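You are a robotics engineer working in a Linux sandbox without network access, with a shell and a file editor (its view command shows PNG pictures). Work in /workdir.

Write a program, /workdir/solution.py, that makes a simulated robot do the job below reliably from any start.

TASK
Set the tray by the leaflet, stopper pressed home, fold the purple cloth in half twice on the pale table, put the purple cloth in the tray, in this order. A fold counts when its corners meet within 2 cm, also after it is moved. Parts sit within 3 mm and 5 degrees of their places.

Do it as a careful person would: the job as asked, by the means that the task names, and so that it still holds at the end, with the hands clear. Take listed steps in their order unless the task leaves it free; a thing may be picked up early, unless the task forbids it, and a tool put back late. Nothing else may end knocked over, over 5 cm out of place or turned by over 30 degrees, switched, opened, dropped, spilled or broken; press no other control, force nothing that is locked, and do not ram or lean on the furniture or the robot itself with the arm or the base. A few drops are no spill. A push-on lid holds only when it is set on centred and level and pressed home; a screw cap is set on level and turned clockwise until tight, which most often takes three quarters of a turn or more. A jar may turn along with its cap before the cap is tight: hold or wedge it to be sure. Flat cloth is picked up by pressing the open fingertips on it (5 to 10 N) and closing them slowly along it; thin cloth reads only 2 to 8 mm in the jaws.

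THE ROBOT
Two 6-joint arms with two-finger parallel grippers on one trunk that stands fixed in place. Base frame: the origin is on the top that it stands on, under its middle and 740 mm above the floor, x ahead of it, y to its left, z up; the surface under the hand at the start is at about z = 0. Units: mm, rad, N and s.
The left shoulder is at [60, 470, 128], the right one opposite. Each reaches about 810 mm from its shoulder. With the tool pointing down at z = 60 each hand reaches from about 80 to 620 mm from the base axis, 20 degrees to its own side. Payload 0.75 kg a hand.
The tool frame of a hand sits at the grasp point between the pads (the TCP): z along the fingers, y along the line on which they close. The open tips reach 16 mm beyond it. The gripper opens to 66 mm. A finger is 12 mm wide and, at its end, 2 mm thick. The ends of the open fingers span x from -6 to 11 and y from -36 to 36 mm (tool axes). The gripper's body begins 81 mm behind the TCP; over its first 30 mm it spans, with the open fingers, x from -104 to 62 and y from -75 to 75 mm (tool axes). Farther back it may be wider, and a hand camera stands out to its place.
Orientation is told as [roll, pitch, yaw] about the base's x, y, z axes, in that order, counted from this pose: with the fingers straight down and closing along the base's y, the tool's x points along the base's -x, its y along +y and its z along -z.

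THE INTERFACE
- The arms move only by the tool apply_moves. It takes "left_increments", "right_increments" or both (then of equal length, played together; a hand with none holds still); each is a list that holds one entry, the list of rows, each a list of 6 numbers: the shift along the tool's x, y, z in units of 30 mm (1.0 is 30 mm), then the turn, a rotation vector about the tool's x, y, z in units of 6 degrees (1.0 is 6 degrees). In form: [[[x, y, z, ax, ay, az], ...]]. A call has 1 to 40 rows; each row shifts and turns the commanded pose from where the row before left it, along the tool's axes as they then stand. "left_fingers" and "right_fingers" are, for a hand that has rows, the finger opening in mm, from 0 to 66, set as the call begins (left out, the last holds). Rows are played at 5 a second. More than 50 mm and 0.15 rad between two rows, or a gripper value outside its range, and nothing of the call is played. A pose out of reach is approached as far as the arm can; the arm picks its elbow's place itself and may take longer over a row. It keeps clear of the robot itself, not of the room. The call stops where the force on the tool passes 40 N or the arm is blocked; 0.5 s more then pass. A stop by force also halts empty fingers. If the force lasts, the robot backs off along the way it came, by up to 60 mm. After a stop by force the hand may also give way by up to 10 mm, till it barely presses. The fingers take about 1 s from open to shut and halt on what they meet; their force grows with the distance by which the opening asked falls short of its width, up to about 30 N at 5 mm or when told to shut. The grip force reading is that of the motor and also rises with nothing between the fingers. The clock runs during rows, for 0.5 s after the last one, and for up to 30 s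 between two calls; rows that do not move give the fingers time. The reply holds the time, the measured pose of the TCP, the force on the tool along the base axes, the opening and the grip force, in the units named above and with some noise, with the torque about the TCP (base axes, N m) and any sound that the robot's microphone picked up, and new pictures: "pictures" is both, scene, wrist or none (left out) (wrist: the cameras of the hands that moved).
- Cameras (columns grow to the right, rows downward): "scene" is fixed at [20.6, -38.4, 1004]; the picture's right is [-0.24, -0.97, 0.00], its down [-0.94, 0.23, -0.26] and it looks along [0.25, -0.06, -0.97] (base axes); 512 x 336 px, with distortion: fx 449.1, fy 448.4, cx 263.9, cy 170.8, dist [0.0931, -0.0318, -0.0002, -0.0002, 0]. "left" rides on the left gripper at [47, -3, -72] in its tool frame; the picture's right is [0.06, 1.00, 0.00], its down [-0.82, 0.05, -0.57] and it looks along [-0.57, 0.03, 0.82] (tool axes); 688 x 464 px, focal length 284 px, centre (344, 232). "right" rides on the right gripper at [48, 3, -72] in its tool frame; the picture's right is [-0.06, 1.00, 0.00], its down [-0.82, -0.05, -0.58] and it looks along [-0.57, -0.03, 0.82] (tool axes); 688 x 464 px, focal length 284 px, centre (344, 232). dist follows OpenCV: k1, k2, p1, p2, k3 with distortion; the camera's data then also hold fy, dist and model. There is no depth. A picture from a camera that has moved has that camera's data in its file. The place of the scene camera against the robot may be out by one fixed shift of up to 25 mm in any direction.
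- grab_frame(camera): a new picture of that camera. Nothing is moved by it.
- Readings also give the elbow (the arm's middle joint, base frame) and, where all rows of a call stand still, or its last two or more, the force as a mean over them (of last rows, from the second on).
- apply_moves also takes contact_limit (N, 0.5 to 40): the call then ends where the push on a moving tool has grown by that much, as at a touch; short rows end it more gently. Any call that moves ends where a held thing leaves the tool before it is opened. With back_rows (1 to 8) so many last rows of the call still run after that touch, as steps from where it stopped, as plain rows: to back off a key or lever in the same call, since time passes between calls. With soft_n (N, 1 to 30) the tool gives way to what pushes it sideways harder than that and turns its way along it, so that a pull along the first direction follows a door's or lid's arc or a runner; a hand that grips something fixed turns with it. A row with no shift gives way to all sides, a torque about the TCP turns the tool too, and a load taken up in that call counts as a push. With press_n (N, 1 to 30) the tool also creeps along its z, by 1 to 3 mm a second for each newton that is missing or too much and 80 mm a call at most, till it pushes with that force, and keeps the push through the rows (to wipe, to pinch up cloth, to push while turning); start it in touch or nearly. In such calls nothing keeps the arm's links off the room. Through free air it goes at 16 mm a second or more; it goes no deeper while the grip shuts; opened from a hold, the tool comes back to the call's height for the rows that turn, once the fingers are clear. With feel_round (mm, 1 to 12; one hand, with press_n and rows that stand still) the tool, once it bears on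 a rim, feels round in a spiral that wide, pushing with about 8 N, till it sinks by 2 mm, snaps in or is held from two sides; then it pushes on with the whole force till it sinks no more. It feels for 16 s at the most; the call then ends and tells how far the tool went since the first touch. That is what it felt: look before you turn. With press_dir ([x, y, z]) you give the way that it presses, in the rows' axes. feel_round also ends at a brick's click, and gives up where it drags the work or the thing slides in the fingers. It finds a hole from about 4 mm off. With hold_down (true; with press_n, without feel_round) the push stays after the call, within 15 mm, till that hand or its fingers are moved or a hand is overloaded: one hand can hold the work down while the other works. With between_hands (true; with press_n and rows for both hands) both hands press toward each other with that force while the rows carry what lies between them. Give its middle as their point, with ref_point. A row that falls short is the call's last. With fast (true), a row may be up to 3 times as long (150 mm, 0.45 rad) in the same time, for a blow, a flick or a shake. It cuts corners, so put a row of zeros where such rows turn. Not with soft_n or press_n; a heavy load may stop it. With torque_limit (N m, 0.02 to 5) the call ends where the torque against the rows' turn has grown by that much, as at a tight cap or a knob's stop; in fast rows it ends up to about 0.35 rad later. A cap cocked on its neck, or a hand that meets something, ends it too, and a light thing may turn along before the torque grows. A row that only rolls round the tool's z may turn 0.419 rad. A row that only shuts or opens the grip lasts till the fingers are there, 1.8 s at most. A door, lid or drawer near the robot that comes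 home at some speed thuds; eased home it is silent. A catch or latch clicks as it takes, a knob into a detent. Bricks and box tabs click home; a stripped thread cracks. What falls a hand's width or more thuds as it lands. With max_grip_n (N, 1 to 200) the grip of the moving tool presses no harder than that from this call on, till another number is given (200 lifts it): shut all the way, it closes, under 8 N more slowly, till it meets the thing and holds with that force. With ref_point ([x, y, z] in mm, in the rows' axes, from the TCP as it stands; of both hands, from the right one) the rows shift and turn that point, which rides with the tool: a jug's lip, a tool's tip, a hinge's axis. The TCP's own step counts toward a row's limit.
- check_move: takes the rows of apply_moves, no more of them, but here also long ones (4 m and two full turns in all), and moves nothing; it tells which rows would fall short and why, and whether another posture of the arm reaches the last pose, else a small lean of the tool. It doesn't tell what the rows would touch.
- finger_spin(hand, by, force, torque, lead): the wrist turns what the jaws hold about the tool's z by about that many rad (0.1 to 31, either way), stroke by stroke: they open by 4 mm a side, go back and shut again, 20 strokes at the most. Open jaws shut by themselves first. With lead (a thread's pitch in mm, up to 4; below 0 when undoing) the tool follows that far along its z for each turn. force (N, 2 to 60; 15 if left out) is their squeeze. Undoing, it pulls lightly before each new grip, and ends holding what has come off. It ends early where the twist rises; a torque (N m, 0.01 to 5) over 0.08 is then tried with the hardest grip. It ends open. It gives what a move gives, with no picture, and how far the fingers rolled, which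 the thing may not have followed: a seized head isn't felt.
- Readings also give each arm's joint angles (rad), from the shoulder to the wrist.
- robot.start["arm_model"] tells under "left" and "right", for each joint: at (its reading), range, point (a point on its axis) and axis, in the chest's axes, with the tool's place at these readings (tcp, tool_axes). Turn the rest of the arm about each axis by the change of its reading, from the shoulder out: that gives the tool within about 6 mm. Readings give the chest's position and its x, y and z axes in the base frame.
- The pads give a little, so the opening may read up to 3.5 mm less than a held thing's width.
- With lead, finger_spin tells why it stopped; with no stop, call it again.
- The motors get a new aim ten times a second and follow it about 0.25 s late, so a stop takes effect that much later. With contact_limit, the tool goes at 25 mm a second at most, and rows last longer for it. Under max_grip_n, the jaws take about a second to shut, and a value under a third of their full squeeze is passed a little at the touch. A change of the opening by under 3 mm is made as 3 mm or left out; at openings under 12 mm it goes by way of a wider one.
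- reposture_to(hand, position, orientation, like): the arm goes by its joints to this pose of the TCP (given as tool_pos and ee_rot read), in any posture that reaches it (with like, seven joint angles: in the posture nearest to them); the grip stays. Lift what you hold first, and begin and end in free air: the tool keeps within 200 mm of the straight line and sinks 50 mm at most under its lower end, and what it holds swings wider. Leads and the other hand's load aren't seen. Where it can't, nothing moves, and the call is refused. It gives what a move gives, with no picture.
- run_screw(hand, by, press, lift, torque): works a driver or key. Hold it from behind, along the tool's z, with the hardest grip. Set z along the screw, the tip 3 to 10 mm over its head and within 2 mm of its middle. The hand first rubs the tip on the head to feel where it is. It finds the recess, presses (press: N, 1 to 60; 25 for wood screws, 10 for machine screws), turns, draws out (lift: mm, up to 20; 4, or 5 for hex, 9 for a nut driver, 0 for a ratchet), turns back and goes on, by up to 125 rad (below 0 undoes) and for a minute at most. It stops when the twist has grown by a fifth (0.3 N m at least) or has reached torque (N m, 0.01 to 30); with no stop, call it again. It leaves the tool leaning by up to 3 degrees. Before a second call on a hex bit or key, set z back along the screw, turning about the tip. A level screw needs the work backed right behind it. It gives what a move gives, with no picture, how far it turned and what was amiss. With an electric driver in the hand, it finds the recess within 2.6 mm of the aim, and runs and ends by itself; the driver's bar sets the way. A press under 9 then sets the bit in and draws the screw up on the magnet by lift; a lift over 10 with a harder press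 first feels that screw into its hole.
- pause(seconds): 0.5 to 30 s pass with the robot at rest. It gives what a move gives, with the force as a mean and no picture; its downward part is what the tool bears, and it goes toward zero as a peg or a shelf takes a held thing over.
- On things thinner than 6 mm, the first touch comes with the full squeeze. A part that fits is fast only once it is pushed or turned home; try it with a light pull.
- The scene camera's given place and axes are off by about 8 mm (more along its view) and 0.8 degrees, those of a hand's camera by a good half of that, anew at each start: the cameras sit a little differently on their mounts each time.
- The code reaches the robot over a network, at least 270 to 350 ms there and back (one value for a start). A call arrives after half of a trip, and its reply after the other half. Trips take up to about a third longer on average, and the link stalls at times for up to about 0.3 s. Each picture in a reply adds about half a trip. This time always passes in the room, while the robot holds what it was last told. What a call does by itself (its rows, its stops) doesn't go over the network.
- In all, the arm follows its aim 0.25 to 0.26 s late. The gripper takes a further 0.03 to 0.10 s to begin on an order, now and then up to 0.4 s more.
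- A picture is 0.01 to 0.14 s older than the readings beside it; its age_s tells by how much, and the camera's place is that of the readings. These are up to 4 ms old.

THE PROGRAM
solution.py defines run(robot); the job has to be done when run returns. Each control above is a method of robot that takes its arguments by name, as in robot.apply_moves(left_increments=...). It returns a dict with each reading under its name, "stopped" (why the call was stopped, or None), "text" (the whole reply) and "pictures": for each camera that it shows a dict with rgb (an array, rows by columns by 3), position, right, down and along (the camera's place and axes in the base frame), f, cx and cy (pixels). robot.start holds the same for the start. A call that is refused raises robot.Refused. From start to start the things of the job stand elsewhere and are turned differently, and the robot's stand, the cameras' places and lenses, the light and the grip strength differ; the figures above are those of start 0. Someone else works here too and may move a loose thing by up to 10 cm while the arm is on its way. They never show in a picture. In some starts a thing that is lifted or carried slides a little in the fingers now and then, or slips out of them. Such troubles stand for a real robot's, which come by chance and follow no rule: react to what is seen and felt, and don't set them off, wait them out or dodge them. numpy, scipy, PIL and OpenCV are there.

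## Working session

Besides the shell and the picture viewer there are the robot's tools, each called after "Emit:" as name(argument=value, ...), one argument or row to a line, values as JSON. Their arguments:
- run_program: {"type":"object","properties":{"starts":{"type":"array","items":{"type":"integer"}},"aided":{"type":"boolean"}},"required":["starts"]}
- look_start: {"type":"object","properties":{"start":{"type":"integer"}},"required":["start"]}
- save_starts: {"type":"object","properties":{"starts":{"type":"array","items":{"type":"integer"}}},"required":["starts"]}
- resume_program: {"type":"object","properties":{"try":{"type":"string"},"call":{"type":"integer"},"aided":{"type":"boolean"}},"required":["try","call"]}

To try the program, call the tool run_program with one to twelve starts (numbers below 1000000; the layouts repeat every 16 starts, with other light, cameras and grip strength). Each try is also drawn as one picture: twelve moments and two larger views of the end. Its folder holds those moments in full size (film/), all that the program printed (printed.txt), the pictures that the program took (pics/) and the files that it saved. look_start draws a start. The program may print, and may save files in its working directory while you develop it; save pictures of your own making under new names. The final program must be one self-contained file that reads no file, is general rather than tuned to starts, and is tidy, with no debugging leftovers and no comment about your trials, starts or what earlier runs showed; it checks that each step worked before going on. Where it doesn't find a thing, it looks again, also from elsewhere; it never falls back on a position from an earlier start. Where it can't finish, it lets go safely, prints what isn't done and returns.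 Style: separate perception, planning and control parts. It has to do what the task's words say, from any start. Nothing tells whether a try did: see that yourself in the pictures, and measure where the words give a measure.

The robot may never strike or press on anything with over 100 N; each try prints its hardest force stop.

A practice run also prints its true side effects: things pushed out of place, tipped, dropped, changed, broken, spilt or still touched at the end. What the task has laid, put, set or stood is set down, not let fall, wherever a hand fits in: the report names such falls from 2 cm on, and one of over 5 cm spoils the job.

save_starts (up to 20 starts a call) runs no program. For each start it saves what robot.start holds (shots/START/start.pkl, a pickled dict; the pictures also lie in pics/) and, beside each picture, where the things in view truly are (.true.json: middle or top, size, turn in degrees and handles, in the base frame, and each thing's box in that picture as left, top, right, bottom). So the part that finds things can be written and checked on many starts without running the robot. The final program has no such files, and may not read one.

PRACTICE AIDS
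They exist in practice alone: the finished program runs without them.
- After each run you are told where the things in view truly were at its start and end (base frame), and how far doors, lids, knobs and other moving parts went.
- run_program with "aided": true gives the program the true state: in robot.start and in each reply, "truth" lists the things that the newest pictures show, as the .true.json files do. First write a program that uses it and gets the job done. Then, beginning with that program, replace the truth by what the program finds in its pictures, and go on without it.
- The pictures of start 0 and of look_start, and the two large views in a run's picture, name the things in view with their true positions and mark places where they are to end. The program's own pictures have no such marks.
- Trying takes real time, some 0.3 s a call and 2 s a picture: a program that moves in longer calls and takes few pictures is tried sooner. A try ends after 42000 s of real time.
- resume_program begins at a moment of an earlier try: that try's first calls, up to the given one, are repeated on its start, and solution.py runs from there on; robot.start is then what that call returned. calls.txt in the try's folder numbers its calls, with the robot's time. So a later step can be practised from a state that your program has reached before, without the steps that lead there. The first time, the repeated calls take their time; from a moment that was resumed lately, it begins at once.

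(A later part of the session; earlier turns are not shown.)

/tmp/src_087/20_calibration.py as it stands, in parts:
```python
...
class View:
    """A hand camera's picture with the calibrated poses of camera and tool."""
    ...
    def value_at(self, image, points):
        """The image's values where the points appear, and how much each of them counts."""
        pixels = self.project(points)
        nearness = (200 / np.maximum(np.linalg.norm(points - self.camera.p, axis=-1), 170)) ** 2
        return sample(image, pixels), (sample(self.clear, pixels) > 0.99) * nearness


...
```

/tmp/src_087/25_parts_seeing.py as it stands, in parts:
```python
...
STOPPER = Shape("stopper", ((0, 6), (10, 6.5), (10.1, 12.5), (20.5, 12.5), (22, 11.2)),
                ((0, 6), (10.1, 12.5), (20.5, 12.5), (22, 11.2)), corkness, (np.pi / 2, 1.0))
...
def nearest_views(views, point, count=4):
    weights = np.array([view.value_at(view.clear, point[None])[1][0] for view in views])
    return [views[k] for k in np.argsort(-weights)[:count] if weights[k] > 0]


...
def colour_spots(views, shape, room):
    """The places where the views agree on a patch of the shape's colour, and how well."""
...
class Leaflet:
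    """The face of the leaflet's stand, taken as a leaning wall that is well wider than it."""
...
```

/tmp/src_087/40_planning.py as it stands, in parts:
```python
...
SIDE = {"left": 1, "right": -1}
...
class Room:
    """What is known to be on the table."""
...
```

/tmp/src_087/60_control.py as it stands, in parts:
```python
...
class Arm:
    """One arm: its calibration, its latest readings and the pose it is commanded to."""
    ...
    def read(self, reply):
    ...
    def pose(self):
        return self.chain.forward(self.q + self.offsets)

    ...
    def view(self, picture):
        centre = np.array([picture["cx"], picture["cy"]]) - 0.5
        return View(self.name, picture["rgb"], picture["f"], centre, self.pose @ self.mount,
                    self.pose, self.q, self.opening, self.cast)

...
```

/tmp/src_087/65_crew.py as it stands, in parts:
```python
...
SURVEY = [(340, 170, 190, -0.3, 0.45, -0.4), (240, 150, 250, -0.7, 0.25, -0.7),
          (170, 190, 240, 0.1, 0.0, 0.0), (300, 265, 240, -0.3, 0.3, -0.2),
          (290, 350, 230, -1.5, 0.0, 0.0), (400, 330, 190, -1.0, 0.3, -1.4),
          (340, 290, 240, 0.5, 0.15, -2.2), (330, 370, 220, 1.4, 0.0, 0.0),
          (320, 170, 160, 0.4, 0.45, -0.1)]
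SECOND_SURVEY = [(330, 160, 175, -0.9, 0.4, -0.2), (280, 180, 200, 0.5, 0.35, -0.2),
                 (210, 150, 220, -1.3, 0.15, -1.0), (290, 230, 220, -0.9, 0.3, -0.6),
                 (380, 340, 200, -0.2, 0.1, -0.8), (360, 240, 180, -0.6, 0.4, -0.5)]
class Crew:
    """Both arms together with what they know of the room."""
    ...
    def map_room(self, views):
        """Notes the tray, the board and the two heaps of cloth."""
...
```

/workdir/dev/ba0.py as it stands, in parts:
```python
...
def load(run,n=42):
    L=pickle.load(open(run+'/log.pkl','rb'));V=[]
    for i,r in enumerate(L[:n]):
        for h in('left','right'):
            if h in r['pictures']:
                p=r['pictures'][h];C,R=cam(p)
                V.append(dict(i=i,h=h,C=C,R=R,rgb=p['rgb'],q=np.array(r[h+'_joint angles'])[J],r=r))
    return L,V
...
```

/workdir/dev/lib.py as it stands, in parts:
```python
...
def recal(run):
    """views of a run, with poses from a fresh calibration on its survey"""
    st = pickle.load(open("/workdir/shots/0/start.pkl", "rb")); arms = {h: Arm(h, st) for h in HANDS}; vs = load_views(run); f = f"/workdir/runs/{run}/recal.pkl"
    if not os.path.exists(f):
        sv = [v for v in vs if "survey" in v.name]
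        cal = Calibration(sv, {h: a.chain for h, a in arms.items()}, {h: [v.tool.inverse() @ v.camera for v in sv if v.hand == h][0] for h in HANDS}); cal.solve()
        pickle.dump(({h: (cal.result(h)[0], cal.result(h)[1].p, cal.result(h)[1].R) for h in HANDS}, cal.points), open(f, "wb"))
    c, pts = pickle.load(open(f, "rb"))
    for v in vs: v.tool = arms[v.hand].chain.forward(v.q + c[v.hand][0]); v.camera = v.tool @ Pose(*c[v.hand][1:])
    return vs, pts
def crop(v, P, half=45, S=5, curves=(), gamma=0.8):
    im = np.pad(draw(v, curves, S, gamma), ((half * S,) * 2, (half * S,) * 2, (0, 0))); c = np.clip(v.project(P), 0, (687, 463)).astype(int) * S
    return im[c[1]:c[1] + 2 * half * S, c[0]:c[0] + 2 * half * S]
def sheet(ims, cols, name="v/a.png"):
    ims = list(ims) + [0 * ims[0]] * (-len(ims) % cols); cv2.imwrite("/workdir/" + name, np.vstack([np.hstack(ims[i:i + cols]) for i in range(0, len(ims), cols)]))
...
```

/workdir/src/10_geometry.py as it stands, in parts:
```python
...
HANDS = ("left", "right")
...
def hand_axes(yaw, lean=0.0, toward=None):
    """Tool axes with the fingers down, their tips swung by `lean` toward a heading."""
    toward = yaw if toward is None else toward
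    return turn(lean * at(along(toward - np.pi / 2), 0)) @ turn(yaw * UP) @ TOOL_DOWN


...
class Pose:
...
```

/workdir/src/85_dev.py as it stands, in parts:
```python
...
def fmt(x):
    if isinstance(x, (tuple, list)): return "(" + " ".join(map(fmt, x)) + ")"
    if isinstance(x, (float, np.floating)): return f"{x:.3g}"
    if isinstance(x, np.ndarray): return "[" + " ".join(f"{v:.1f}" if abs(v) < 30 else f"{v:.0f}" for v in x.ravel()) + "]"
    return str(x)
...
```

View /workdir/v/a.png

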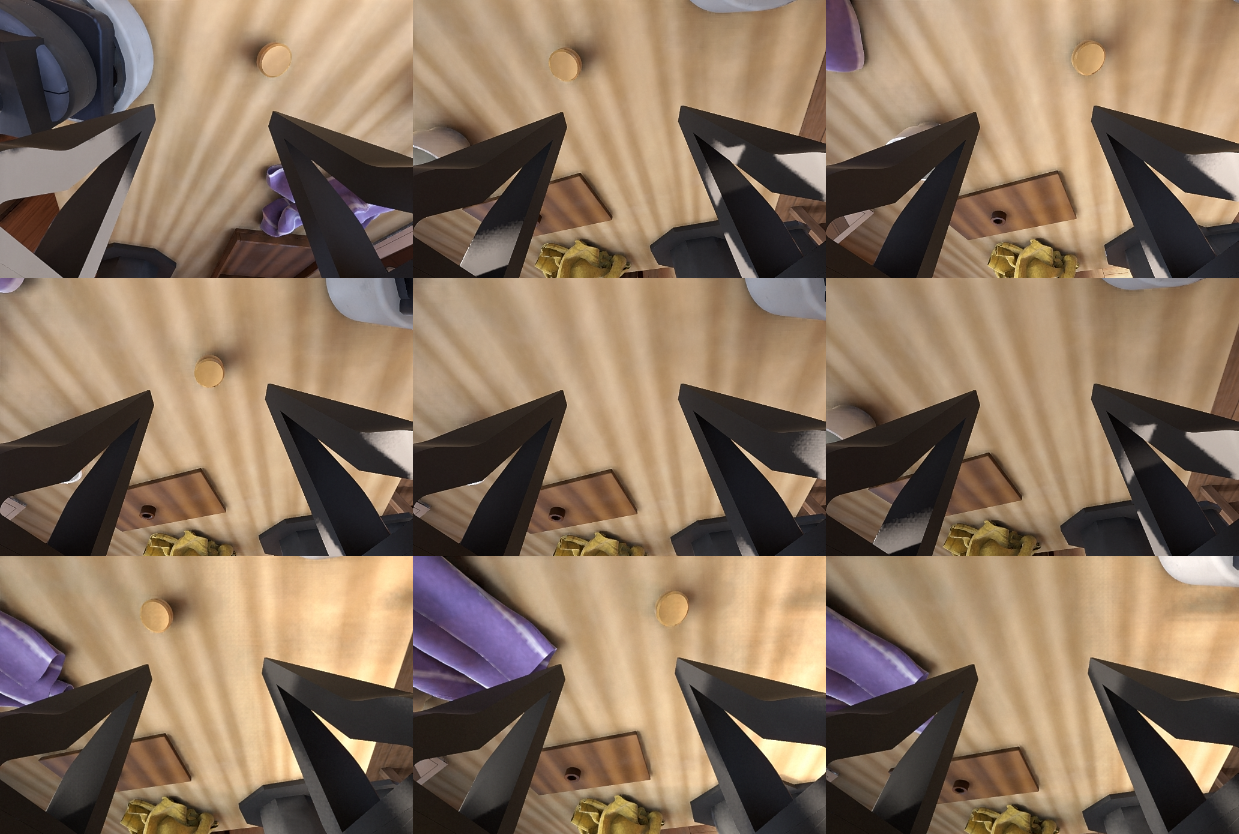

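```bash
cd /workdir && cat src/25_parts_seeing.py
```

```text
# =============================================================================
# Perception: the round parts, the tray, the board and the leaflet
# =============================================================================

TABLE_AREA = (30.0, 600.0, -600.0, 440.0)       # x from, x to, y from, y to
BOARD_TOP = TRAY_FLOOR = 8.0


def ramp(value, low, high):
    return np.clip((value - low) / (high - low), 0, 1)


def tealness(view):
    return ramp(view.tints[0], -0.05, -0.25) * ramp(view.tints[2], 20, 40)


def whiteness(view):
    red, blue, light = view.tints
    tint = np.hypot(red - 0.02, blue + 0.02)
    return ramp(tint, 0.22, 0.08) * ramp(light, 50, 110)


def corkness(view):
    red, blue, light = view.tints
    warmth = np.log(light * (1 - np.exp(np.minimum(blue - red, 0))) + 15) - 1.5 * np.clip(blue, -0.7, 0)
    sunlit = ramp(light, 235, 252) * ramp(light - cv2.blur(light, (61, 61)), 0, 40) * (blue < -0.1)
    return np.maximum(ramp(warmth - cv2.blur(warmth, (91, 91)), -0.2, 0.7) * ramp(red, 0.05, 0.15), 0.7 * sunlit)


def brassness(view):
    return ramp(view.tints[1], -0.35, -0.7)


@dataclass(frozen=True, eq=False)
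class Shape:
    """A body of revolution: its outline and its sharp edges as (height, radius)."""
    name: str
    profile: tuple
    circles: tuple
    likeness: object
    side_tilts: tuple = (np.pi / 2,)    # tilts of the axis when it lies on its side

    @property
    def height(self):
        return self.profile[-1][0]

    @property
    def radius(self):
        return max(r for _, r in self.profile)

    def radius_at(self, heights):
        return np.interp(heights, *np.transpose(self.profile), left=-1, right=-1)

    def edge_points(self, eye):
        """The points and tangents of all edges that show from `eye`, in the shape's own axes."""
        angles = np.linspace(0, 2 * np.pi, 32, endpoint=False)
        points = [at_level(r * along(angles), h) for h, r in self.circles]
        tangents = [at_level(along(angles + np.pi / 2), 0)] * len(self.circles)
        h = np.arange(1.5, self.height, 3.0)
        r, slope = self.radius_at(h), self.radius_at(h + 0.5) - self.radius_at(h - 0.5)
        cosine = (r + slope * (eye[2] - h)) / max(np.hypot(*eye[:2]), 1e-3)
        shows = np.abs(cosine) < 0.98
        for side in (-1, 1):
            outward = along(heading(eye) + side * np.arccos(cosine[shows]))
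            points.append(np.c_[outward * r[shows, None], h[shows]])
            tangents.append(at_level(outward * slope[shows, None], 1))
        points, tangents = np.concatenate(points), unit(np.concatenate(tangents))
        sight = points + np.array([2, 5, 9, 14, 20, 28, 40])[:, None, None] * unit(eye - points)
        hidden = np.hypot(sight[..., 0], sight[..., 1]) < self.radius_at(sight[..., 2]) - 0.4
        return points[~hidden.any(0)], tangents[~hidden.any(0)]


FLASK = Shape("flask", ((0, 17), (2, 18), (46, 18), (52, 16.5), (57, 13), (59, 10.5), (72, 10.5)),
              ((0.5, 17.5), (72, 10.5), (72, 6.7)), tealness)
STOPPER = Shape("stopper", ((0, 6), (10, 6.5), (10.1, 12.5), (20.5, 12.5), (22, 11.2)),
                ((0, 6), (10.1, 12.5), (20.5, 12.5), (22, 11.2)), corkness, (np.pi / 2, 1.0))
BOWL = Shape("bowl", ((0, 22), (7, 22), (12, 25.5), (22, 28), (42, 29)),
             ((0, 22), (42, 29.1), (42, 26.3)), whiteness, (1.45,))
SMALL_RING = Shape("small ring", ((0, 22.4), (10, 22.4)), ((10, 22.4), (10, 19.0)), brassness)
LARGE_RING = Shape("large ring", ((0, 26.3), (7, 26.3)), ((7, 26.3), (7, 23.0)), brassness)
RINGS = {SMALL_RING: (102, 55), LARGE_RING: (102, -42)}      # places in the tray's own axes
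SEATS = {FLASK: SMALL_RING, STOPPER: FLASK, BOWL: LARGE_RING}


@dataclass
class Part:
    """A shape at a place; `support` tells how well the pictures bear that out (0 to 1)."""
    shape: Shape
    centre: np.ndarray
    axis: np.ndarray = field(default_factory=UP.copy)
    support: float = 0.0

    @classmethod
    def resting(cls, shape, xy, level, axis=UP):
        part = cls(shape, at(xy, 0), np.array(axis, float))
        return part.moved(Pose(UP * (level - part.lowest), np.eye(3)))

    def point(self, height):
        return self.centre + (height - self.shape.height / 2) * self.axis

    @property
    def foot(self):
        return self.point(0)

    @property
    def top(self):
        return self.point(self.shape.height)

    @property
    def lowest(self):
        return self.surface()[:, 2].min()

    @property
    def tilt(self):
        return angle_between(self.axis, UP)

    @property
    def frame(self):
        return Pose(self.foot, swing(UP, self.axis))

    def moved(self, pose):
        return Part(self.shape, pose.apply(self.centre), pose.R @ self.axis, self.support)

    def surface(self):
        angles = np.linspace(0, 2 * np.pi, 12, endpoint=False)
        return self.frame.apply(np.concatenate([at_level(r * along(angles), h)
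                                                for h, r in self.shape.profile]))

    def distance(self, points):
        """Roughly how far points are from the part's surface."""
        local = self.frame.inverse().apply(points)
        height = np.clip(local[..., 2], 0, self.shape.height)
        aside = np.hypot(local[..., 0], local[..., 1]) - self.shape.radius_at(height)
        beyond = np.abs(local[..., 2] - height)
        return np.where(aside > 0, np.hypot(aside, beyond), np.where(beyond > 0, beyond, aside))


def nearest_views(views, point, count=4):
    weights = np.array([view.value_at(view.clear, point[None])[1][0] for view in views])
    return [views[k] for k in np.argsort(-weights)[:count] if weights[k] > 0]


def edge_rater(views, part, blur=0.0):
    """A function that rates small moves (shift and turn) of a part by the edges in the views."""
    frame, sightings = part.frame, []
    for view in views:
        points, tangents = part.shape.edge_points(frame.inverse().apply(view.camera.p))
        points, tangents = frame.apply(points), tangents @ frame.R.T
        weights = view.value_at(view.clear, points)[1]
        tx, ty = unit(view.project(points + tangents) - view.project(points)).T
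        edges = cv2.GaussianBlur(view.edges, (0, 0), blur) if blur else view.edges
        sightings.append((view, edges, points, np.c_[ty * ty, -2 * tx * ty, tx * tx], weights))
    total = sum(sighting[-1].sum() for sighting in sightings) + 5

    def rate(moves):
        score = np.zeros(len(moves))
        for view, edges, points, across, weights in sightings:
            moved = points + moves[:, None, :3] + np.cross(moves[:, None, 3:], points - part.centre)
            strength = np.sqrt(np.maximum((sample(edges, view.project(moved)) * across).sum(-1), 0))
            score += strength / (strength + 0.08) @ weights
        return score / total

    return rate


def fit_part(views, part, freedom, reach=2.0):
    """Fits a part to the views' edges. It may move along the rows of `freedom` (shift, turn)."""
    for blur, step in ((1.5, reach / 2), (0.0, 0.4)):
        rate = edge_rater(views, part, blur)
        amounts, support = climb(lambda rows: rate(rows @ freedom), np.zeros(len(freedom)),
                                 [step] * len(freedom), 3)
        move = amounts @ freedom
        part = Part(part.shape, part.centre + move[:3], turn(move[3:]) @ part.axis, support)
    return part


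def free_moves(part):
    """All five ways in which a round part can move, each scaled to about 1 mm."""
    return np.vstack([np.eye(6)[:3], np.c_[np.zeros((2, 3)), part.frame.R[:, :2].T / 28]])


LEVEL_MOVES = np.eye(6)[:2]


def best_shift(views, part, reach):
    """The part, shifted sideways to where the edges fit it best."""
    steps = np.arange(-reach, reach + 0.1, 2.0)
    moves = np.pad(lattice(steps, steps), ((0, 0), (0, 4)))
    scores = edge_rater(views, part, 1.0 if reach > 8 else 0.0)(moves)
    return Part(part.shape, part.centre + moves[np.argmax(scores), :3], part.axis, scores.max())


def refit_upright(views, part, reach=8):
    """A part that stands in a known seat, fitted anew: it can only have shifted sideways."""
    fits = [fit_part(views, best_shift(views, Part(part.shape, part.centre + rise * UP), reach),
                     LEVEL_MOVES) for rise in (-3, -1.5, 0, 1.5, 3)]
    part = max(fits, key=lambda fit: fit.support)
    if part.shape not in RINGS:
        part.support *= ramp(colour_match(views, part), 0.0, 0.4)
    return part


def refit(views, part, reach=8):
    """A part that is known to be near a place, fitted anew. One that stands is set plumb."""
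    guesses = [part] + [replace(part, axis=-part.axis)] * (part.tilt > 1)
    part = max((fit_part(views, best_shift(views, guess, reach), free_moves(guess), 3.0)
                for guess in guesses), key=lambda fit: fit.support)
    plumb = fit_part(views, Part(part.shape, part.centre), np.eye(6)[:3], 1.5)
    doubtful = 0.35 if part.shape is STOPPER and part.foot[2] < 5 else 0.16
    if part.tilt < 0.05 or part.tilt < doubtful and plumb.support > part.support - 0.05:
        part = plumb
    part.support *= ramp(colour_match(views, part), 0.0, 0.4)
    return replace(part, centre=part.centre - min(part.lowest, 0) * UP)


def held_part(view, guess):
    """A part in the fingers, in tool axes, from that hand's picture. It may have slid from the guess."""
    x, y, z = view.tool.R.T
    part = guess.moved(view.tool)
    freedom = np.array([[*x, 0, 0, 0], [*z, 0, 0, 0], [*y / 2, 0, 0, 0], [0, 0, 0, *y / 28]])
    best = fit_part([view], part, freedom, 4.0)
    if best.support < (0.48 if part.shape is STOPPER else 0.58):
        slides = lattice(np.linspace(-0.16, 0.16, 17), np.linspace(-0.12, 0.36, 25)) * part.shape.height
        shifts, slid = slides @ freedom[:2], []
        for tilt in np.linspace(-0.6, 0.6, 13):
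            tilted = replace(part, axis=turn(tilt * y) @ part.axis)
            scores = edge_rater([view], tilted, 1.5)(shifts)
            slid.append(replace(tilted, centre=part.centre + shifts[np.argmax(scores), :3], support=scores.max()))
        slid = [fit_part([view], guess, freedom) for guess in sorted(slid, key=lambda fit: fit.support)[-3:]]
        best = max(slid + [best], key=lambda fit: fit.support + 0.07 * (fit is best))
    return best.moved(view.tool.inverse())


def colour_spots(views, shape, room):
    """The places where the views agree on a patch of the shape's colour, and how well."""
    xs, ys = np.arange(*TABLE_AREA[:2], 5.0), np.arange(*TABLE_AREA[2:], 5.0)
    images = [shape.likeness(view) for view in views]
    best = np.zeros((len(xs), len(ys)))
    around = (shape.radius / 5 + shape.height / 11) * along(np.linspace(0, 2 * np.pi, 12, endpoint=False))
    for z in (0.6 * shape.radius, shape.height - 4, shape.height + 6):
        points = at_level(lattice(xs, ys), z)
        votes = vote(views, images, points).reshape(best.shape)
        filled = ndimage.grey_closing(votes, 3)
        filled, votes = (cv2.GaussianBlur(image, (0, 0), shape.radius / 15) for image in (filled, votes))
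        surround = np.max([ndimage.shift(votes, step, order=1, mode="nearest") for step in around], 0)
        best = np.maximum(best, (filled - surround) * room.may_hold(points).reshape(best.shape))
    peaks = np.argwhere((best == ndimage.maximum_filter(best, 7)) & (best > 0.02))
    return [(np.array([xs[i], ys[j]]), best[i, j] / best.max()) for i, j in peaks]


def colour_match(views, part):
    """How well the views show the part's colour at its place. Glare tells neither for nor against."""
    heights = np.linspace(0.5, 0.85, 12) * part.shape.height
    inside = np.c_[0.6 * part.shape.radius_at(heights)[:, None] * along(2.4 * np.arange(12)), heights]
    images = [np.maximum(part.shape.likeness(view), 0.5 * ramp(view.tints[2], 240, 254)) for view in views]
    return float(vote(views, images, part.frame.apply(inside)).mean())


def fit_any_way(views, shape, spot, level):
    """The best fit of a part near a spot: standing, lying or upside down."""
    def merit(part):
        return part.support * (1.05 if part.tilt < 0.4 else 1)

    axes = [UP, -UP] + [at(np.sin(tilt) * along(angle), np.cos(tilt)) for tilt in shape.side_tilts
                        for angle in np.linspace(0, 2 * np.pi, 20, endpoint=False)]
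    guesses = [best_shift(views, Part.resting(shape, spot, level + rise, axis), 10 + shape.height / 6)
               for axis, rise in [(UP, 4), (UP, 9 - 1.5 * level)] + [(axis, 1) for axis in axes]]
    fits = [fit_part(views, guess, free_moves(guess), 3.0)
            for guess in [max(guesses[:3], key=merit)] + sorted(guesses[3:], key=merit)[-4:]]
    for part in fits:
        part.support *= ramp(colour_match(views, part), 0.0, 0.4) * ramp(part.lowest, -12, -3)
    return max(fits, key=merit)


def find_part(views, shape, room, ghosts=(), last=None):
    """The likeliest part of a shape on the table, or None.

    `ghosts` are places found empty, and `last` is where a hand has last had the part.
    """
    spots = [(spot, 0.7 + 0.3 * strength + (0 if last is None else 0.4 * ramp(dist(spot, last), 250, 80)))
             for spot, strength in colour_spots(views, shape, room) + [(last, 0.5)] * (last is not None)
             if all(dist(spot, ghost[:2]) > 20 for ghost in ghosts)]
    best, best_merit = None, 0.0
    for spot, weight in sorted(spots, key=lambda spot: -spot[1])[:8]:
        if best_merit > 0.72 * weight:
            break
        part = fit_any_way(nearest_views(views, at(spot, shape.radius)), shape, spot, room.level(spot))
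        if part.support * weight > best_merit and all(dist(part.centre, ghost) > 25 for ghost in ghosts):
            best, best_merit = part, part.support * weight
    return best


@dataclass
class Slab:
    """A flat rectangular thing on the table."""
    size: tuple
    centre: np.ndarray
    yaw: float
    support: float = 0.0

    def point(self, u, v):
        return self.centre + u * along(self.yaw) + v * along(self.yaw + np.pi / 2)

    def local(self, points):
        return (points[..., :2] - self.centre) @ along(self.yaw + np.array([0, np.pi / 2])).T

    def aside(self, points):
        """The distance of points from the slab, seen from above; negative within it."""
        beyond = np.abs(self.local(points)) - np.array(self.size[:2]) / 2
        return np.linalg.norm(np.maximum(beyond, 0), axis=-1) + np.minimum(beyond.max(-1), 0)

    def distance(self, points):
        aside, above = self.aside(points), points[..., 2] - self.size[2]
        return np.where((aside > 0) & (above > 0), np.hypot(aside, above), np.maximum(aside, above))


def find_slab(views, size, centre, reach, yaws):
    """A rectangle of dark wood on the pale table, near `centre`."""
    half = np.array(size[:2]) / 2
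    normals = np.repeat([(1, 0), (-1, 0), (0, 1), (0, -1)], 8, axis=0)
    border = (normals + normals[:, ::-1] * np.tile(np.linspace(-0.9, 0.9, 8), 4)[:, None]) * half
    xs, ys = (np.arange(c - reach - 200, c + reach + 200, 2.0) for c in centre)
    darkness = [2 * view.tints[0] - np.log(view.tints[2]) for view in views]
    grid = at_level(lattice(xs, ys), 0.8 * size[2])
    steps = []
    for view, image in zip(views, darkness):
        value, weight = view.value_at(image, grid)
        steps.append(np.dstack([value, weight]).reshape(len(xs), len(ys), 2))

    def score(rows, gap):
        cos, sin = np.cos(rows[:, 2, None]), np.sin(rows[:, 2, None])
        total, weights = 0.0, 3.0
        pairs = [np.stack([rows[:, 1, None] + sin * u + cos * v - ys[0],
                           rows[:, 0, None] + cos * u - sin * v - xs[0]], -1) / 2
                 for u, v in ((border - gap * normals).T, (border + gap * normals).T)]
        for image in steps:
            inside, outside = sample(image, pairs[0]), sample(image, pairs[1])
            weight = np.minimum(inside[..., 1], outside[..., 1])
            total += (np.tanh((inside[..., 0] - outside[..., 0]) / 0.4) * weight).sum(1)
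            weights += weight.sum(1)
        return total / weights

    shifts = np.arange(-reach, reach + 1, 10.0)
    rows = lattice(centre[0] + shifts, centre[1] + shifts, yaws)
    best = rows[np.argmax(score(rows, 12))]
    for gap in (7, 3):
        best, support = climb(lambda rows: score(rows, gap), best, [gap / 2, gap / 2, gap / 300], 3)
    return Slab(size, best[:2], best[2], support)


def find_tray(views):
    """The tray, with its first axis toward the end that holds the rings, and the rings."""
    tray = find_slab(views, (300, 210, 22), (320, -365), 130, np.radians(np.arange(-135, -44, 5)))
    rings = {shape: Part.resting(shape, tray.point(*place), TRAY_FLOOR) for shape, place in RINGS.items()}
    seen = [refit_upright(nearest_views(views, ring.centre), ring, 10) for ring in rings.values()]
    shifts = [ring.centre - rings[ring.shape].centre for ring in seen if ring.support > 0.55]
    shift = np.mean(shifts, axis=0)[:2] if shifts else np.zeros(2)
    tray.centre = tray.centre + shift
    return tray, {shape: Part(shape, ring.centre + at(shift, 0)) for shape, ring in rings.items()}


def find_board(views):
    return find_slab(views, (120, 220, 8), (300, 240), 110, np.radians(np.arange(-180, 0, 6)))


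@dataclass
class Leaflet:
    """The face of the leaflet's stand, taken as a leaning wall that is well wider than it."""
    foot: float
    slant: float
    SLOPE = 0.555

    @classmethod
    def through(cls, points):
        points = points[(points[:, 2] > 15) & (points[:, 2] < 270) & (np.abs(points[:, 1]) < 330)]
        rows = lattice(np.arange(420.0, 600.0, 2.0), np.arange(-0.25, 0.25, 0.01))
        gaps = (points[:, 0] - cls.SLOPE * points[:, 2]) - rows[:, :1] - rows[:, 1:] * points[:, 1]
        votes = np.exp(-(gaps / 4) ** 2).sum(1)
        return cls(*rows[np.argmax(votes)]) if votes.max() > 12 else None

    def distance(self, points):
        y = np.clip(points[..., 1], -345, 215)
        face = self.foot + self.slant * y + self.SLOPE * points[..., 2]
        before, beside = (face - points[..., 0]) / np.hypot(1, self.SLOPE), np.abs(points[..., 1] - y)
        return np.where(beside > 0, np.hypot(np.maximum(before, 0), beside), before)
```

```bash
cd /workdir && cat dev/dry.py; sed -n 40,80p dev/lib.py; cat dev/ed.py
```

```text
exec(open('/workdir/dev/lib.py').read())
import json, traceback
os.chdir('/tmp')
def keep(v, tag=""): return v
quiet = len(sys.argv) > 2
_say = say; DEV['echo'] = 1
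def say(*a):
    if not quiet or a[0] == "plan" and a[1] in sys.argv[2]: _say(*a)
def truth(k):
    T = {}
    for c in ("scene", "left", "right"):
        for t in json.load(open(f'/workdir/shots/{k}/pics/000_{c}.true.json'))["things"]: T[t["name"]] = t
    return T
def fake_heap(t, h):
    H = Heap.__new__(Heap); c = np.array(t["corners"])[:, :2]; g = lattice(np.arange(0, 700, 8.), np.arange(-400, 700, 8.))
    d = np.array([cv2.pointPolygonTest(c.astype(np.float32), tuple(map(float, p)), True) for p in g]); H.base = g[d > 0]
    H.tree = cKDTree(np.concatenate([at_level(g[(d > 0) & (10 + 1.3 * d > z)], z) for z in np.arange(3., h, 8)])); return H
def fake_crew(k):
    T = truth(k); crew = Crew(Mock(k)); L = T["leaflet"]; sl = -np.tan(np.radians(L["yaw"] + 90))
    room = crew.room = Room(Leaflet(L["centre"][0] - 96 - sl * L["centre"][1], sl))
    t = T["compress tray"]; room.tray = Slab((300, 210, 22), np.array(t["centre"][:2]), np.radians(t["yaw"]))
    if "small board" in T: t = T["small board"]; room.board = Slab((120, 220, 8), np.array(t["centre"][:2]), np.radians(t["yaw"]))
    room.cloth = fake_heap(T["purple cloth"], 80)
    if "yellow t-shirt" in T: room.shirt = fake_heap(T["yellow t-shirt"], 125)
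    for s, pl in RINGS.items(): room.parts[s] = Part.resting(s, room.tray.point(*pl), 8); room.parts[s].support = .7
    for s in SEATS:
        t = T.get(NAMES[s.name]); 
        if t: a = np.radians(t["tilt"]); room.parts[s] = Part(s, np.array(t["centre"]), at(np.sin(a) * along(np.radians(t["yaw"])), np.cos(a)), .7)
    return crew, T
if __name__ == "__main__":
    def refit(views, part, reach=8): return replace(part, support=.7)
    refit_upright = refit
    def held_part(view, guess): return replace(guess, support=.7)
    TrayWork.note_parts = TrayWork.note_part = TrayWork.look_again = lambda *a, **k: None
    _take = TrayWork.take
    def take(s, hand, part, grasp):
        m = s.rig.robot; m.width = grasp.width - 1.5; return _take(s, hand, part, grasp)
    TrayWork.take = take
    _pd = Crew.press_down; Crew.press_down = lambda s, h, p, lag, d=0: _pd(s, h, p.shifted(2.3 * UP), lag, 0) * 0
    _am = Mock.apply_moves
    def am(s, **kw):
        for h in HANDS:
            if kw.get(h + "_fingers") == 0: kw[h + "_fingers"] = getattr(s, "width", 2)
        return _am(s, **kw)
    Mock.apply_moves = am
    for k in eval(sys.argv[1]):
        crew, T = fake_crew(k); print("== layout", k); t0 = time.time()
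        try:
            for p in SURVEY + SECOND_SURVEY + SURVEY[:1]:
                crew.look_round([p])
                for a in crew.arms.values():
                    g = crew.room.clearance(a.pose.apply(hand_points(66))).min()
                    if g < 15: print("survey gap", p, g)
            w = TrayWork(crew, []); crew.map_room = lambda v: None
            def mc(part): print("  move cloth"); crew.room.cloth = fake_heap(dict(corners=[[300, -50, 0], [400, -50, 0], [400, -150, 0], [300, -150, 0]]), 60)
            w.set_tray(mc); w.confirm()
            print("  ok rows", crew.rig.robot.rows, "t %.0f" % (time.time() - t0))
        except Exception as e: print("  EXC", repr(e), [f.name + ":" + str(f.lineno) for f in traceback.extract_tb(e.__traceback__)][1:])
        s.cmd = {h: a.chain.forward(a.command) for h, a in s.arms.items()}; s.rows = 0
    def apply_moves(s, **kw):
        for h, a in s.arms.items():
            for r in kw.get(h + "_increments", [[]])[0]:
                r = np.array(r); assert np.linalg.norm(r[:3]) * 30 <= 50 and np.linalg.norm(r[3:]) * np.radians(6) <= .15
                s.cmd[h] = s.cmd[h] @ Pose(r[:3] * 30, turn(r[3:] * np.radians(6))); s.rows += 1
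                q = a.chain.inverse(s.cmd[h]); sag, fr = a.lag(q); a.q = np.clip(a.q, q - sag - fr, q - sag + fr)
            p = a.chain.forward(a.q); s.state[h + "_tool_pos"] = p.p; s.state[h + "_ee_rot"] = Rotation.from_matrix(p.R @ TOOL_DOWN).as_euler("xyz")
            s.state[h + "_joint angles"] = np.insert(a.q, 2, 0); s.state[h + "_opening"] = max(2.0, kw.get(h + "_fingers", s.state[h + "_opening"]))
        return dict(s.state)
    def grab_frame(s, camera): return dict(s.state)
    def pause(s, seconds): return dict(s.state)
def sub(path, a, b):
    s=open(path).read(); assert s.count(a)==1,(path,a,s.count(a)); open(path,'w').write(s.replace(a,b))
def cut(path, a, b, new):
    s=open(path).read(); i=s.index(a); j=s.index(b,i); open(path,'w').write(s[:i]+new+s[j:])
SEE,PLAN,WORK,CTRL,CREW,TRAY=['/workdir/src/'+f+'.py' for f in '30_cloth_seeing 45_cloth_planning 75_cloth_work 60_control 65_crew 70_tray_work'.split()]
```

```bash
cd /workdir && grep -n "def vote" -A22 src/*.py; grep -n "def value_at" -A16 src/*.py; grep -n "def clear" -A25 src/10*.py src/20*.py | head -50; cat > /tmp/t1.py <<'E'
exec(open('/workdir/dev/lib.py').read())
def lv(run, a, b):
    out=[]
    for d in pickle.load(open(f'/workdir/runs/{run}/views.pkl','rb')):
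        if a<=d['clock']<=b and 'survey' in d['name']:
            v = View(d['hand'], cv2.imread(f"/workdir/runs/{run}/{d['name']}.png")[:, :, ::-1].copy(), d['f'], d['centre'], Pose(*d['camera']), Pose(*d['tool']), d['q'], d['opening'], d.get('cast', (0., 0.)))
            v.name, v.truth, v.clock = d['name'], d['truth'], d['clock']; out.append(v)
    return out
vs=lv('087_start113',380,443)
P=np.array([101,-39,11.])
print(len(vs),[(v.name[:4],round(float(v.value_at(v.clear,P[None])[1][0]),2)) for v in vs])
class C: pass
crew=Crew.__new__(Crew); crew.room=Room(Leaflet(520,0.01)); crew.map_room(vs)
sp=sorted(colour_spots(vs,STOPPER,crew.room),key=lambda s:-s[1]); print([(fmt(a),round(b,2)) for a,b in sp[:14]])
sheet([crop(v,P,40,4) for v in nearest_views(vs,P,8)],4)
E
python3 /tmp/t1.py
```

```text
src/20_calibration.py:86:def vote(views, images, points):
src/20_calibration.py-87-    """The mean of the images' values at points in space, over the views that show them."""
src/20_calibration.py-88-    total = weights = np.zeros(points.shape[:-1])
src/20_calibration.py-89-    for view, image in zip(views, images):
src/20_calibration.py-90-        value, weight = view.value_at(image, points)
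src/20_calibration.py-91-        total, weights = total + value * weight, weights + weight
src/20_calibration.py-92-    return total / (weights + 0.05)
src/20_calibration.py-93-
src/20_calibration.py-94-
src/20_calibration.py-95-def climb(score, start, steps, rounds=5):
src/20_calibration.py-96-    """Pattern search for the maximum of a score that rates many rows of unknowns at once."""
src/20_calibration.py-97-    best, moves = np.array(start, float), lattice(*[[0, -1, 1] if s else [0] for s in steps]) * steps
src/20_calibration.py-98-    for _ in range(rounds):
src/20_calibration.py-99-        for _ in range(8):
src/20_calibration.py-100-            scores = score(best + moves)
src/20_calibration.py-101-            best = best + moves[np.argmax(scores)]
src/20_calibration.py-102-            if not np.argmax(scores):
src/20_calibration.py-103-                break
src/20_calibration.py-104-        moves = moves / 2
src/20_calibration.py-105-    return best, float(scores.max())
src/20_calibration.py-106-
src/20_calibration.py-107-
src/20_calibration.py-108-def mount_from_fingers(views, mount):
src/20_calibration.py:61:    def value_at(self, image, points):
src/20_calibration.py-62-        """The image's values where the points appear, and how much each of them counts."""
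src/20_calibration.py-63-        pixels = self.project(points)
src/20_calibration.py-64-        nearness = (200 / np.maximum(np.linalg.norm(points - self.camera.p, axis=-1), 170)) ** 2
src/20_calibration.py-65-        return sample(image, pixels), (sample(self.clear, pixels) > 0.99) * nearness
src/20_calibration.py-66-
src/20_calibration.py-67-
src/20_calibration.py-68-def colour_cast(views):
src/20_calibration.py-69-    """By how much a camera's tints are off. The commonest ones in its views are those of the table."""
src/20_calibration.py-70-    tints = np.concatenate([np.dstack(view.tints)[view.clear][::7] + (*view.cast, 0) for view in views])
src/20_calibration.py-71-    counts, reds, blues = np.histogram2d(*tints[(70 < tints[:, 2]) & (tints[:, 2] < 245), :2].T,
src/20_calibration.py-72-                                         bins=100, range=((-0.4, 0.6), (-0.8, 0.2)))
src/20_calibration.py-73-    red, blue = np.unravel_index(np.argmax(ndimage.gaussian_filter(counts, 2)), counts.shape)
src/20_calibration.py-74-    return float(reds[red] - WOOD[0]), float(blues[blue] - WOOD[1])
src/20_calibration.py-75-
src/20_calibration.py-76-
src/20_calibration.py-77-def sample(image, pixels):
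src/20_calibration.py:36:    def clear(self):
src/20_calibration.py-37-        """Mask of the pixels that the hand's own fingers do not cover."""
src/20_calibration.py-38-        mask = np.ones(self.rgb.shape[:2], np.uint8)
src/20_calibration.py-39-        outline = np.array([(11, -2, 17), (-4, -2, 18), (-36, -3, -60), (-36, 70, -60),
src/20_calibration.py-40-                            (17, 70, -33), (17, 30, -29)], float) + (0, self.opening / 2, 0)
src/20_calibration.py-41-        for side in (-1, 1):
src/20_calibration.py-42-            pixels = self.project(self.tool.apply(outline * (1, side, 1)))
src/20_calibration.py-43-            cv2.fillPoly(mask, [pixels.astype(np.int32)], 0)
src/20_calibration.py-44-        return mask > 0
src/20_calibration.py-45-
src/20_calibration.py-46-    @cached_property
src/20_calibration.py-47-    def tints(self):
src/20_calibration.py-48-        """Log ratios of red and of blue to green, and the brightness, for each pixel."""
src/20_calibration.py-49-        smooth = cv2.GaussianBlur(self.rgb.astype(np.float32), (0, 0), 0.7) + 4
src/20_calibration.py-50-        red, green, blue = np.moveaxis(smooth, -1, 0)
src/20_calibration.py-51-        return np.log(red / green) - self.cast[0], np.log(blue / green) - self.cast[1], smooth.max(-1)
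src/20_calibration.py-52-
src/20_calibration.py-53-    @cached_property
src/20_calibration.py-54-    def edges(self):
src/20_calibration.py-55-        """For each pixel, the colour gradient's products xx, xy and yy."""
src/20_calibration.py-56-        image = cv2.GaussianBlur(np.log(self.rgb.astype(np.float32) + 25), (0, 0), 0.7)
src/20_calibration.py-57-        image = 2 * image - image.mean(-1, keepdims=True)
src/20_calibration.py-58-        dx, dy = cv2.Sobel(image, -1, 1, 0) / 8, cv2.Sobel(image, -1, 0, 1) / 8
src/20_calibration.py-59-        return np.dstack([(dx * dx).sum(-1), (dx * dy).sum(-1), (dy * dy).sum(-1)])
src/20_calibration.py-60-
src/20_calibration.py-61-    def value_at(self, image, points):
16 [('d110', 0.0), ('d111', 0.0), ('d112', 0.0), ('d113', 0.0), ('d114', 0.0), ('d115', 0.0), ('d116', 0.0), ('d117', 0.0), ('d118', 0.0), ('d119', 0.0), ('d120', 0.0), ('d121', 0.0), ('d122', 0.0), ('d123', 0.0), ('d124', 0.0), ('d125', 0.0)]
[('[400 -460]', np.float64(1.0)), ('[335 -500]', np.float64(0.94)), ('[55 -410]', np.float64(0.88)), ('[350 -465]', np.float64(0.81)), ('[295 -215]', np.float64(0.71)), ('[360 355]', np.float64(0.67)), ('[115 -40]', np.float64(0.64)), ('[220 -45]', np.float64(0.62)), ('[395 385]', np.float64(0.62)), ('[90 -350]', np.float64(0.61)), ('[275 315]', np.float64(0.59)), ('[355 5.0]', np.float64(0.58)), ('[320 -445]', np.float64(0.58)), ('[485 -540]', np.float64(0.58))]Traceback (most recent call last):
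  File "/tmp/t1.py", line 15, in <module>
    sheet([crop(v,P,40,4) for v in nearest_views(vs,P,8)],4)
    ~~~~~^^^^^^^^^^^^^^^^^^^^^^^^^^^^^^^^^^^^^^^^^^^^^^^^^^^
  File "<string>", line 34, in sheet
IndexError: list index out of range
```

View /workdir/v/a.png

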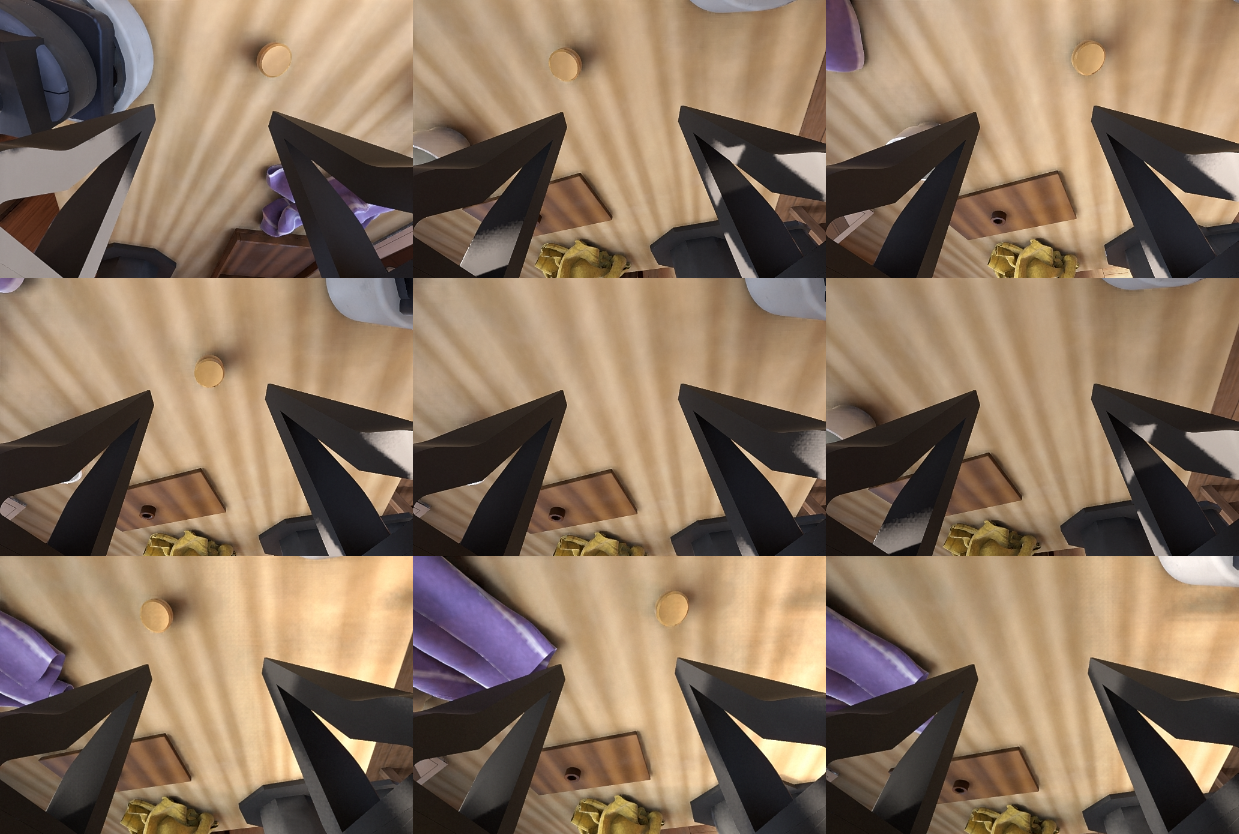

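```bash
cd /workdir && cat > /tmp/t2.py <<'E'
exec(open('/workdir/dev/lib.py').read())
st=pickle.load(open('/workdir/shots/0/start.pkl','rb')); arms={h:Arm(h,st) for h in HANDS}
def vw(h,pose):
    v=arms[h].view(st['pictures'][h]); return replace(v,tool=pose,camera=pose@arms[h].mount)
def views(P): return [vw(h,Pose(np.array([x, s*y-30.,z]),hand_axes(s*yaw,lean,s*tw))) for x,y,z,yaw,lean,tw in P for h,s in SIDE.items()]
def cov(vs):
    xs,ys=np.arange(540,0,-40.),np.arange(440,-601,-40.)
    print('    ',' '.join('%4d'%y for y in ys))
    for x in xs:
        w=np.array([v.value_at(v.clear,np.array([[x,y,11.] for y in ys]))[1] for v in vs])
        print('%4d'%x,' '.join('%d/%2d'%(min(9,(w[:,k]>0.15).sum()),min(99,10*np.sort(w[:,k])[-4:].sum())) for k in range(len(ys))))
if __name__=="__main__":
    cov(views(SURVEY)); cov(views(SURVEY+SECOND_SURVEY))
E
python3 /tmp/t2.py; grep -n "def hand_axes" -A8 src/10*.py; grep -n "def leaning" -A22 src/45*.py
```

```text
      440  400  360  320  280  240  200  160  120   80   40    0  -40  -80 -120 -160 -200 -240 -280 -320 -360 -400 -440 -480 -520 -560 -600
 540 2/ 4 6/12 6/12 7/13 8/13 6/11 4/10 5/11 5/11 4/ 9 6/ 9 9/10 9/10 6/10 6/ 9 6/11 5/11 6/12 5/12 8/13 8/13 6/13 6/12 3/ 7 2/ 4 2/ 3 2/ 3
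 500 2/ 5 3/ 8 6/14 8/15 9/15 8/14 6/14 6/13 5/13 7/12 8/12 9/11 9/11 8/11 8/12 6/13 5/13 6/14 7/14 9/15 9/15 7/15 6/14 2/ 5 2/ 4 2/ 4 1/ 2
 460 2/ 5 3/ 9 7/16 8/17 8/17 7/17 7/16 7/16 7/15 9/14 9/14 9/14 9/14 9/14 9/14 9/15 8/16 7/16 7/17 9/17 8/17 8/17 4/12 2/ 5 2/ 5 2/ 5 2/ 4
 420 2/ 6 4/13 4/14 8/19 8/19 6/17 8/19 9/18 9/18 9/16 9/15 9/16 9/16 9/15 9/16 9/17 9/18 8/19 7/19 7/18 8/19 7/15 4/14 3/10 2/ 6 2/ 5 1/ 3
 380 2/ 7 3/12 4/15 7/17 8/20 8/21 9/21 9/21 9/20 9/19 9/17 7/13 8/13 9/17 9/18 9/19 9/21 9/21 8/21 7/19 8/20 5/16 4/15 2/ 7 2/ 6 2/ 6 1/ 3
 340 2/ 7 2/ 8 5/17 5/18 6/19 7/20 7/20 7/20 9/19 7/12 7/15 7/14 8/14 7/14 6/15 9/19 8/20 7/20 7/21 7/20 6/18 5/17 4/16 2/ 7 1/ 4 1/ 3 1/ 3
 300 2/ 7 2/ 8 4/17 4/18 5/19 5/20 7/21 6/16 6/14 6/13 7/12 6/11 6/10 5/10 7/12 6/14 7/15 7/22 6/22 4/18 4/19 4/18 3/13 2/ 7 2/ 7 1/ 3 1/ 3
 260 2/ 7 2/ 8 3/13 3/13 2/ 9 4/19 4/15 4/14 5/13 5/12 7/12 7/12 9/11 7/12 7/13 5/13 4/14 3/11 3/12 4/18 3/14 3/13 3/13 2/ 7 3/ 8 3/ 7 3/ 6
 220 2/ 5 3/10 4/15 4/15 3/12 2/ 8 2/ 8 4/12 4/11 6/12 6/12 7/12 8/12 6/12 6/12 6/13 4/11 3/11 2/ 8 3/12 4/15 4/15 3/10 3/ 9 2/ 5 2/ 4 2/ 4
 180 3/ 8 3/ 9 4/14 3/11 2/ 8 2/ 9 2/ 6 2/ 6 3/ 9 5/10 6/12 7/12 8/12 6/12 5/10 3/ 9 3/10 2/ 6 1/ 6 2/ 9 3/12 4/14 3/10 3/ 9 2/ 5 2/ 4 2/ 4
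 140 3/ 8 3/ 9 3/11 3/11 2/ 9 2/ 9 2/ 6 2/ 7 2/ 8 2/ 8 2/ 8 5/12 6/12 4/10 2/ 8 2/ 8 2/ 7 2/ 6 2/ 9 2/ 9 3/11 3/11 2/ 6 3/ 8 3/ 7 1/ 2 0/ 0
 100 2/ 5 2/ 5 3/ 9 3/10 2/ 7 2/ 9 1/ 5 1/ 2 1/ 2 1/ 2 1/ 2 1/ 2 0/ 0 1/ 2 1/ 2 1/ 2 1/ 2 2/ 5 2/ 9 2/ 8 3/10 3/10 2/ 6 2/ 5 2/ 5 0/ 0 0/ 0
  60 1/ 2 1/ 2 1/ 2 2/ 5 1/ 2 1/ 2 1/ 2 0/ 0 0/ 0 0/ 0 0/ 0 0/ 0 0/ 0 0/ 0 0/ 0 0/ 0 0/ 0 0/ 0 1/ 2 1/ 2 1/ 2 2/ 5 1/ 3 2/ 5 1/ 2 1/ 2 0/ 0
  20 1/ 2 1/ 2 0/ 0 1/ 2 1/ 2 1/ 2 1/ 2 0/ 0 0/ 0 0/ 0 0/ 0 0/ 0 0/ 0 0/ 0 0/ 0 0/ 0 0/ 0 1/ 2 1/ 2 1/ 2 1/ 2 1/ 2 1/ 2 1/ 2 1/ 2 1/ 1 0/ 0
      440  400  360  320  280  240  200  160  120   80   40    0  -40  -80 -120 -160 -200 -240 -280 -320 -360 -400 -440 -480 -520 -560 -600
 540 2/ 5 8/13 9/14 9/15 9/14 9/13 9/13 9/13 9/13 9/11 9/10 9/10 9/10 9/11 9/11 9/12 9/13 9/13 9/14 9/14 9/15 9/15 9/13 4/ 8 2/ 4 2/ 4 3/ 6
 500 2/ 5 4/11 9/17 9/17 9/17 9/17 9/16 9/16 9/15 9/14 9/13 9/12 9/12 9/13 9/14 9/15 9/16 9/16 9/16 9/17 9/17 9/17 9/15 2/ 6 3/ 8 3/ 7 2/ 5
 460 3/ 9 4/13 9/19 9/20 9/19 9/19 9/19 9/19 9/18 9/17 9/15 9/14 9/14 9/15 9/16 9/18 9/19 9/19 9/19 9/19 9/20 9/20 5/14 3/10 3/ 9 3/ 9 3/ 8
 420 3/11 5/15 5/16 9/20 9/22 9/22 9/22 9/22 9/22 9/20 9/18 9/17 9/16 9/17 9/19 9/21 9/22 9/23 9/22 9/22 9/22 8/17 5/16 4/14 3/10 3/ 9 2/ 6
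 380 3/12 4/17 5/18 8/19 9/22 9/22 9/24 9/26 9/25 9/23 9/21 9/15 9/15 9/20 9/22 9/25 9/26 9/27 9/25 9/21 9/22 6/18 5/17 3/13 3/11 3/10 2/ 7
 340 2/ 7 2/ 8 6/19 6/20 8/20 9/22 9/22 9/25 9/27 9/20 9/20 9/17 9/15 9/18 9/22 9/26 9/28 9/22 9/22 9/22 7/20 6/19 5/18 2/ 8 1/ 4 1/ 4 1/ 3
 300 2/ 8 3/11 5/17 5/18 6/19 6/22 9/24 9/19 9/22 9/20 9/18 9/15 9/15 9/16 9/19 9/24 9/19 9/24 7/23 5/20 5/19 5/18 4/16 2/ 8 2/ 7 1/ 4 1/ 3
 260 3/10 3/11 4/16 4/17 3/14 5/21 5/18 8/20 8/17 9/19 9/17 9/16 9/15 9/17 9/18 8/16 7/17 6/19 4/17 5/20 4/17 4/17 4/15 3/10 4/10 3/ 8 3/ 7
 220 2/ 6 3/10 5/15 5/16 4/16 3/14 3/ 9 6/15 7/16 9/16 9/17 9/15 9/13 9/16 9/16 9/17 7/17 4/12 3/14 4/16 5/17 5/16 3/11 3/ 9 2/ 5 2/ 5 2/ 4
 180 3/ 9 3/ 9 4/14 3/12 2/ 9 2/10 3/ 8 3/ 8 5/14 9/15 9/15 9/13 9/13 9/14 9/14 6/16 5/14 3/ 8 1/ 7 2/10 3/12 4/14 3/10 3/ 9 2/ 5 2/ 5 2/ 4
 140 3/ 8 3/ 9 3/11 3/11 2/ 9 2/ 9 2/ 6 2/ 7 4/12 4/12 5/13 8/13 8/12 7/13 5/14 4/12 2/ 7 2/ 6 2/ 9 2/ 9 3/11 3/11 2/ 6 3/ 8 3/ 7 1/ 2 0/ 0
 100 2/ 5 2/ 5 3/ 9 3/10 2/ 7 2/ 9 1/ 5 1/ 2 2/ 7 2/ 6 2/ 6 2/ 6 1/ 3 2/ 6 2/ 6 2/ 6 1/ 2 2/ 5 2/ 9 2/ 8 3/10 3/10 2/ 6 2/ 5 2/ 5 0/ 0 0/ 0
  60 1/ 2 1/ 2 1/ 2 2/ 5 1/ 2 1/ 2 1/ 2 0/ 0 0/ 0 1/ 3 1/ 3 1/ 3 2/ 6 1/ 3 1/ 3 1/ 4 0/ 0 0/ 0 1/ 2 1/ 2 1/ 2 2/ 5 1/ 3 2/ 5 1/ 2 1/ 2 0/ 0
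  20 1/ 2 1/ 2 0/ 0 1/ 2 1/ 2 1/ 2 1/ 2 0/ 0 0/ 0 1/ 3 1/ 3 2/ 5 2/ 5 2/ 5 1/ 3 0/ 0 0/ 0 1/ 2 1/ 2 1/ 2 1/ 2 1/ 2 1/ 2 1/ 2 1/ 2 1/ 1 0/ 0
89:def hand_axes(yaw, lean=0.0, toward=None):
90-    """Tool axes with the fingers down, their tips swung by `lean` toward a heading."""
91-    toward = yaw if toward is None else toward
92-    return turn(lean * at(along(toward - np.pi / 2), 0)) @ turn(yaw * UP) @ TOOL_DOWN
93-
94-
95-@dataclass
96-class Pose:
97-    p: np.ndarray
20:def leaning(room, arm, point, axes):
21-    """The tool pose with the tips at a point, swung from `axes` no more than reach and room ask."""
22-    best, best_gap, bearing = None, -np.inf, arm.bearing(point)
23-    for lean in np.arange(0.0, 1.5, 0.05):
24-        for toward in (bearing, bearing + np.pi, heading(-point), 0.0)[:4 if 0 < lean < 0.7 else 1]:
25-            pose = tips_at(point, turn(lean * at(along(toward - np.pi / 2), 0)) @ axes)
26-            if arm.margin(pose) > 0.11:
27-                gap = room.clearance(pose.apply(HAND_BODY)).min()
28-                if gap > 20:
29-                    return pose
30-                if gap > best_gap + 2:
31-                    best, best_gap = pose, gap
32-    if best_gap < 3:
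33-        raise Setback(f"the {arm.name} hand cannot reach {np.round(point)}")
34-    return best
35-
36-
37-def pinch_pose(room, arm, xy, line, prefer=None, roll=0.0):
38-    """The pose for a pinch at xy with the tool's x along a line, of the two ways round the better.
39-
40-    Returns it with its yaw.
41-    """
42-    prefer = arm.bearing(xy) if prefer is None else prefer
```

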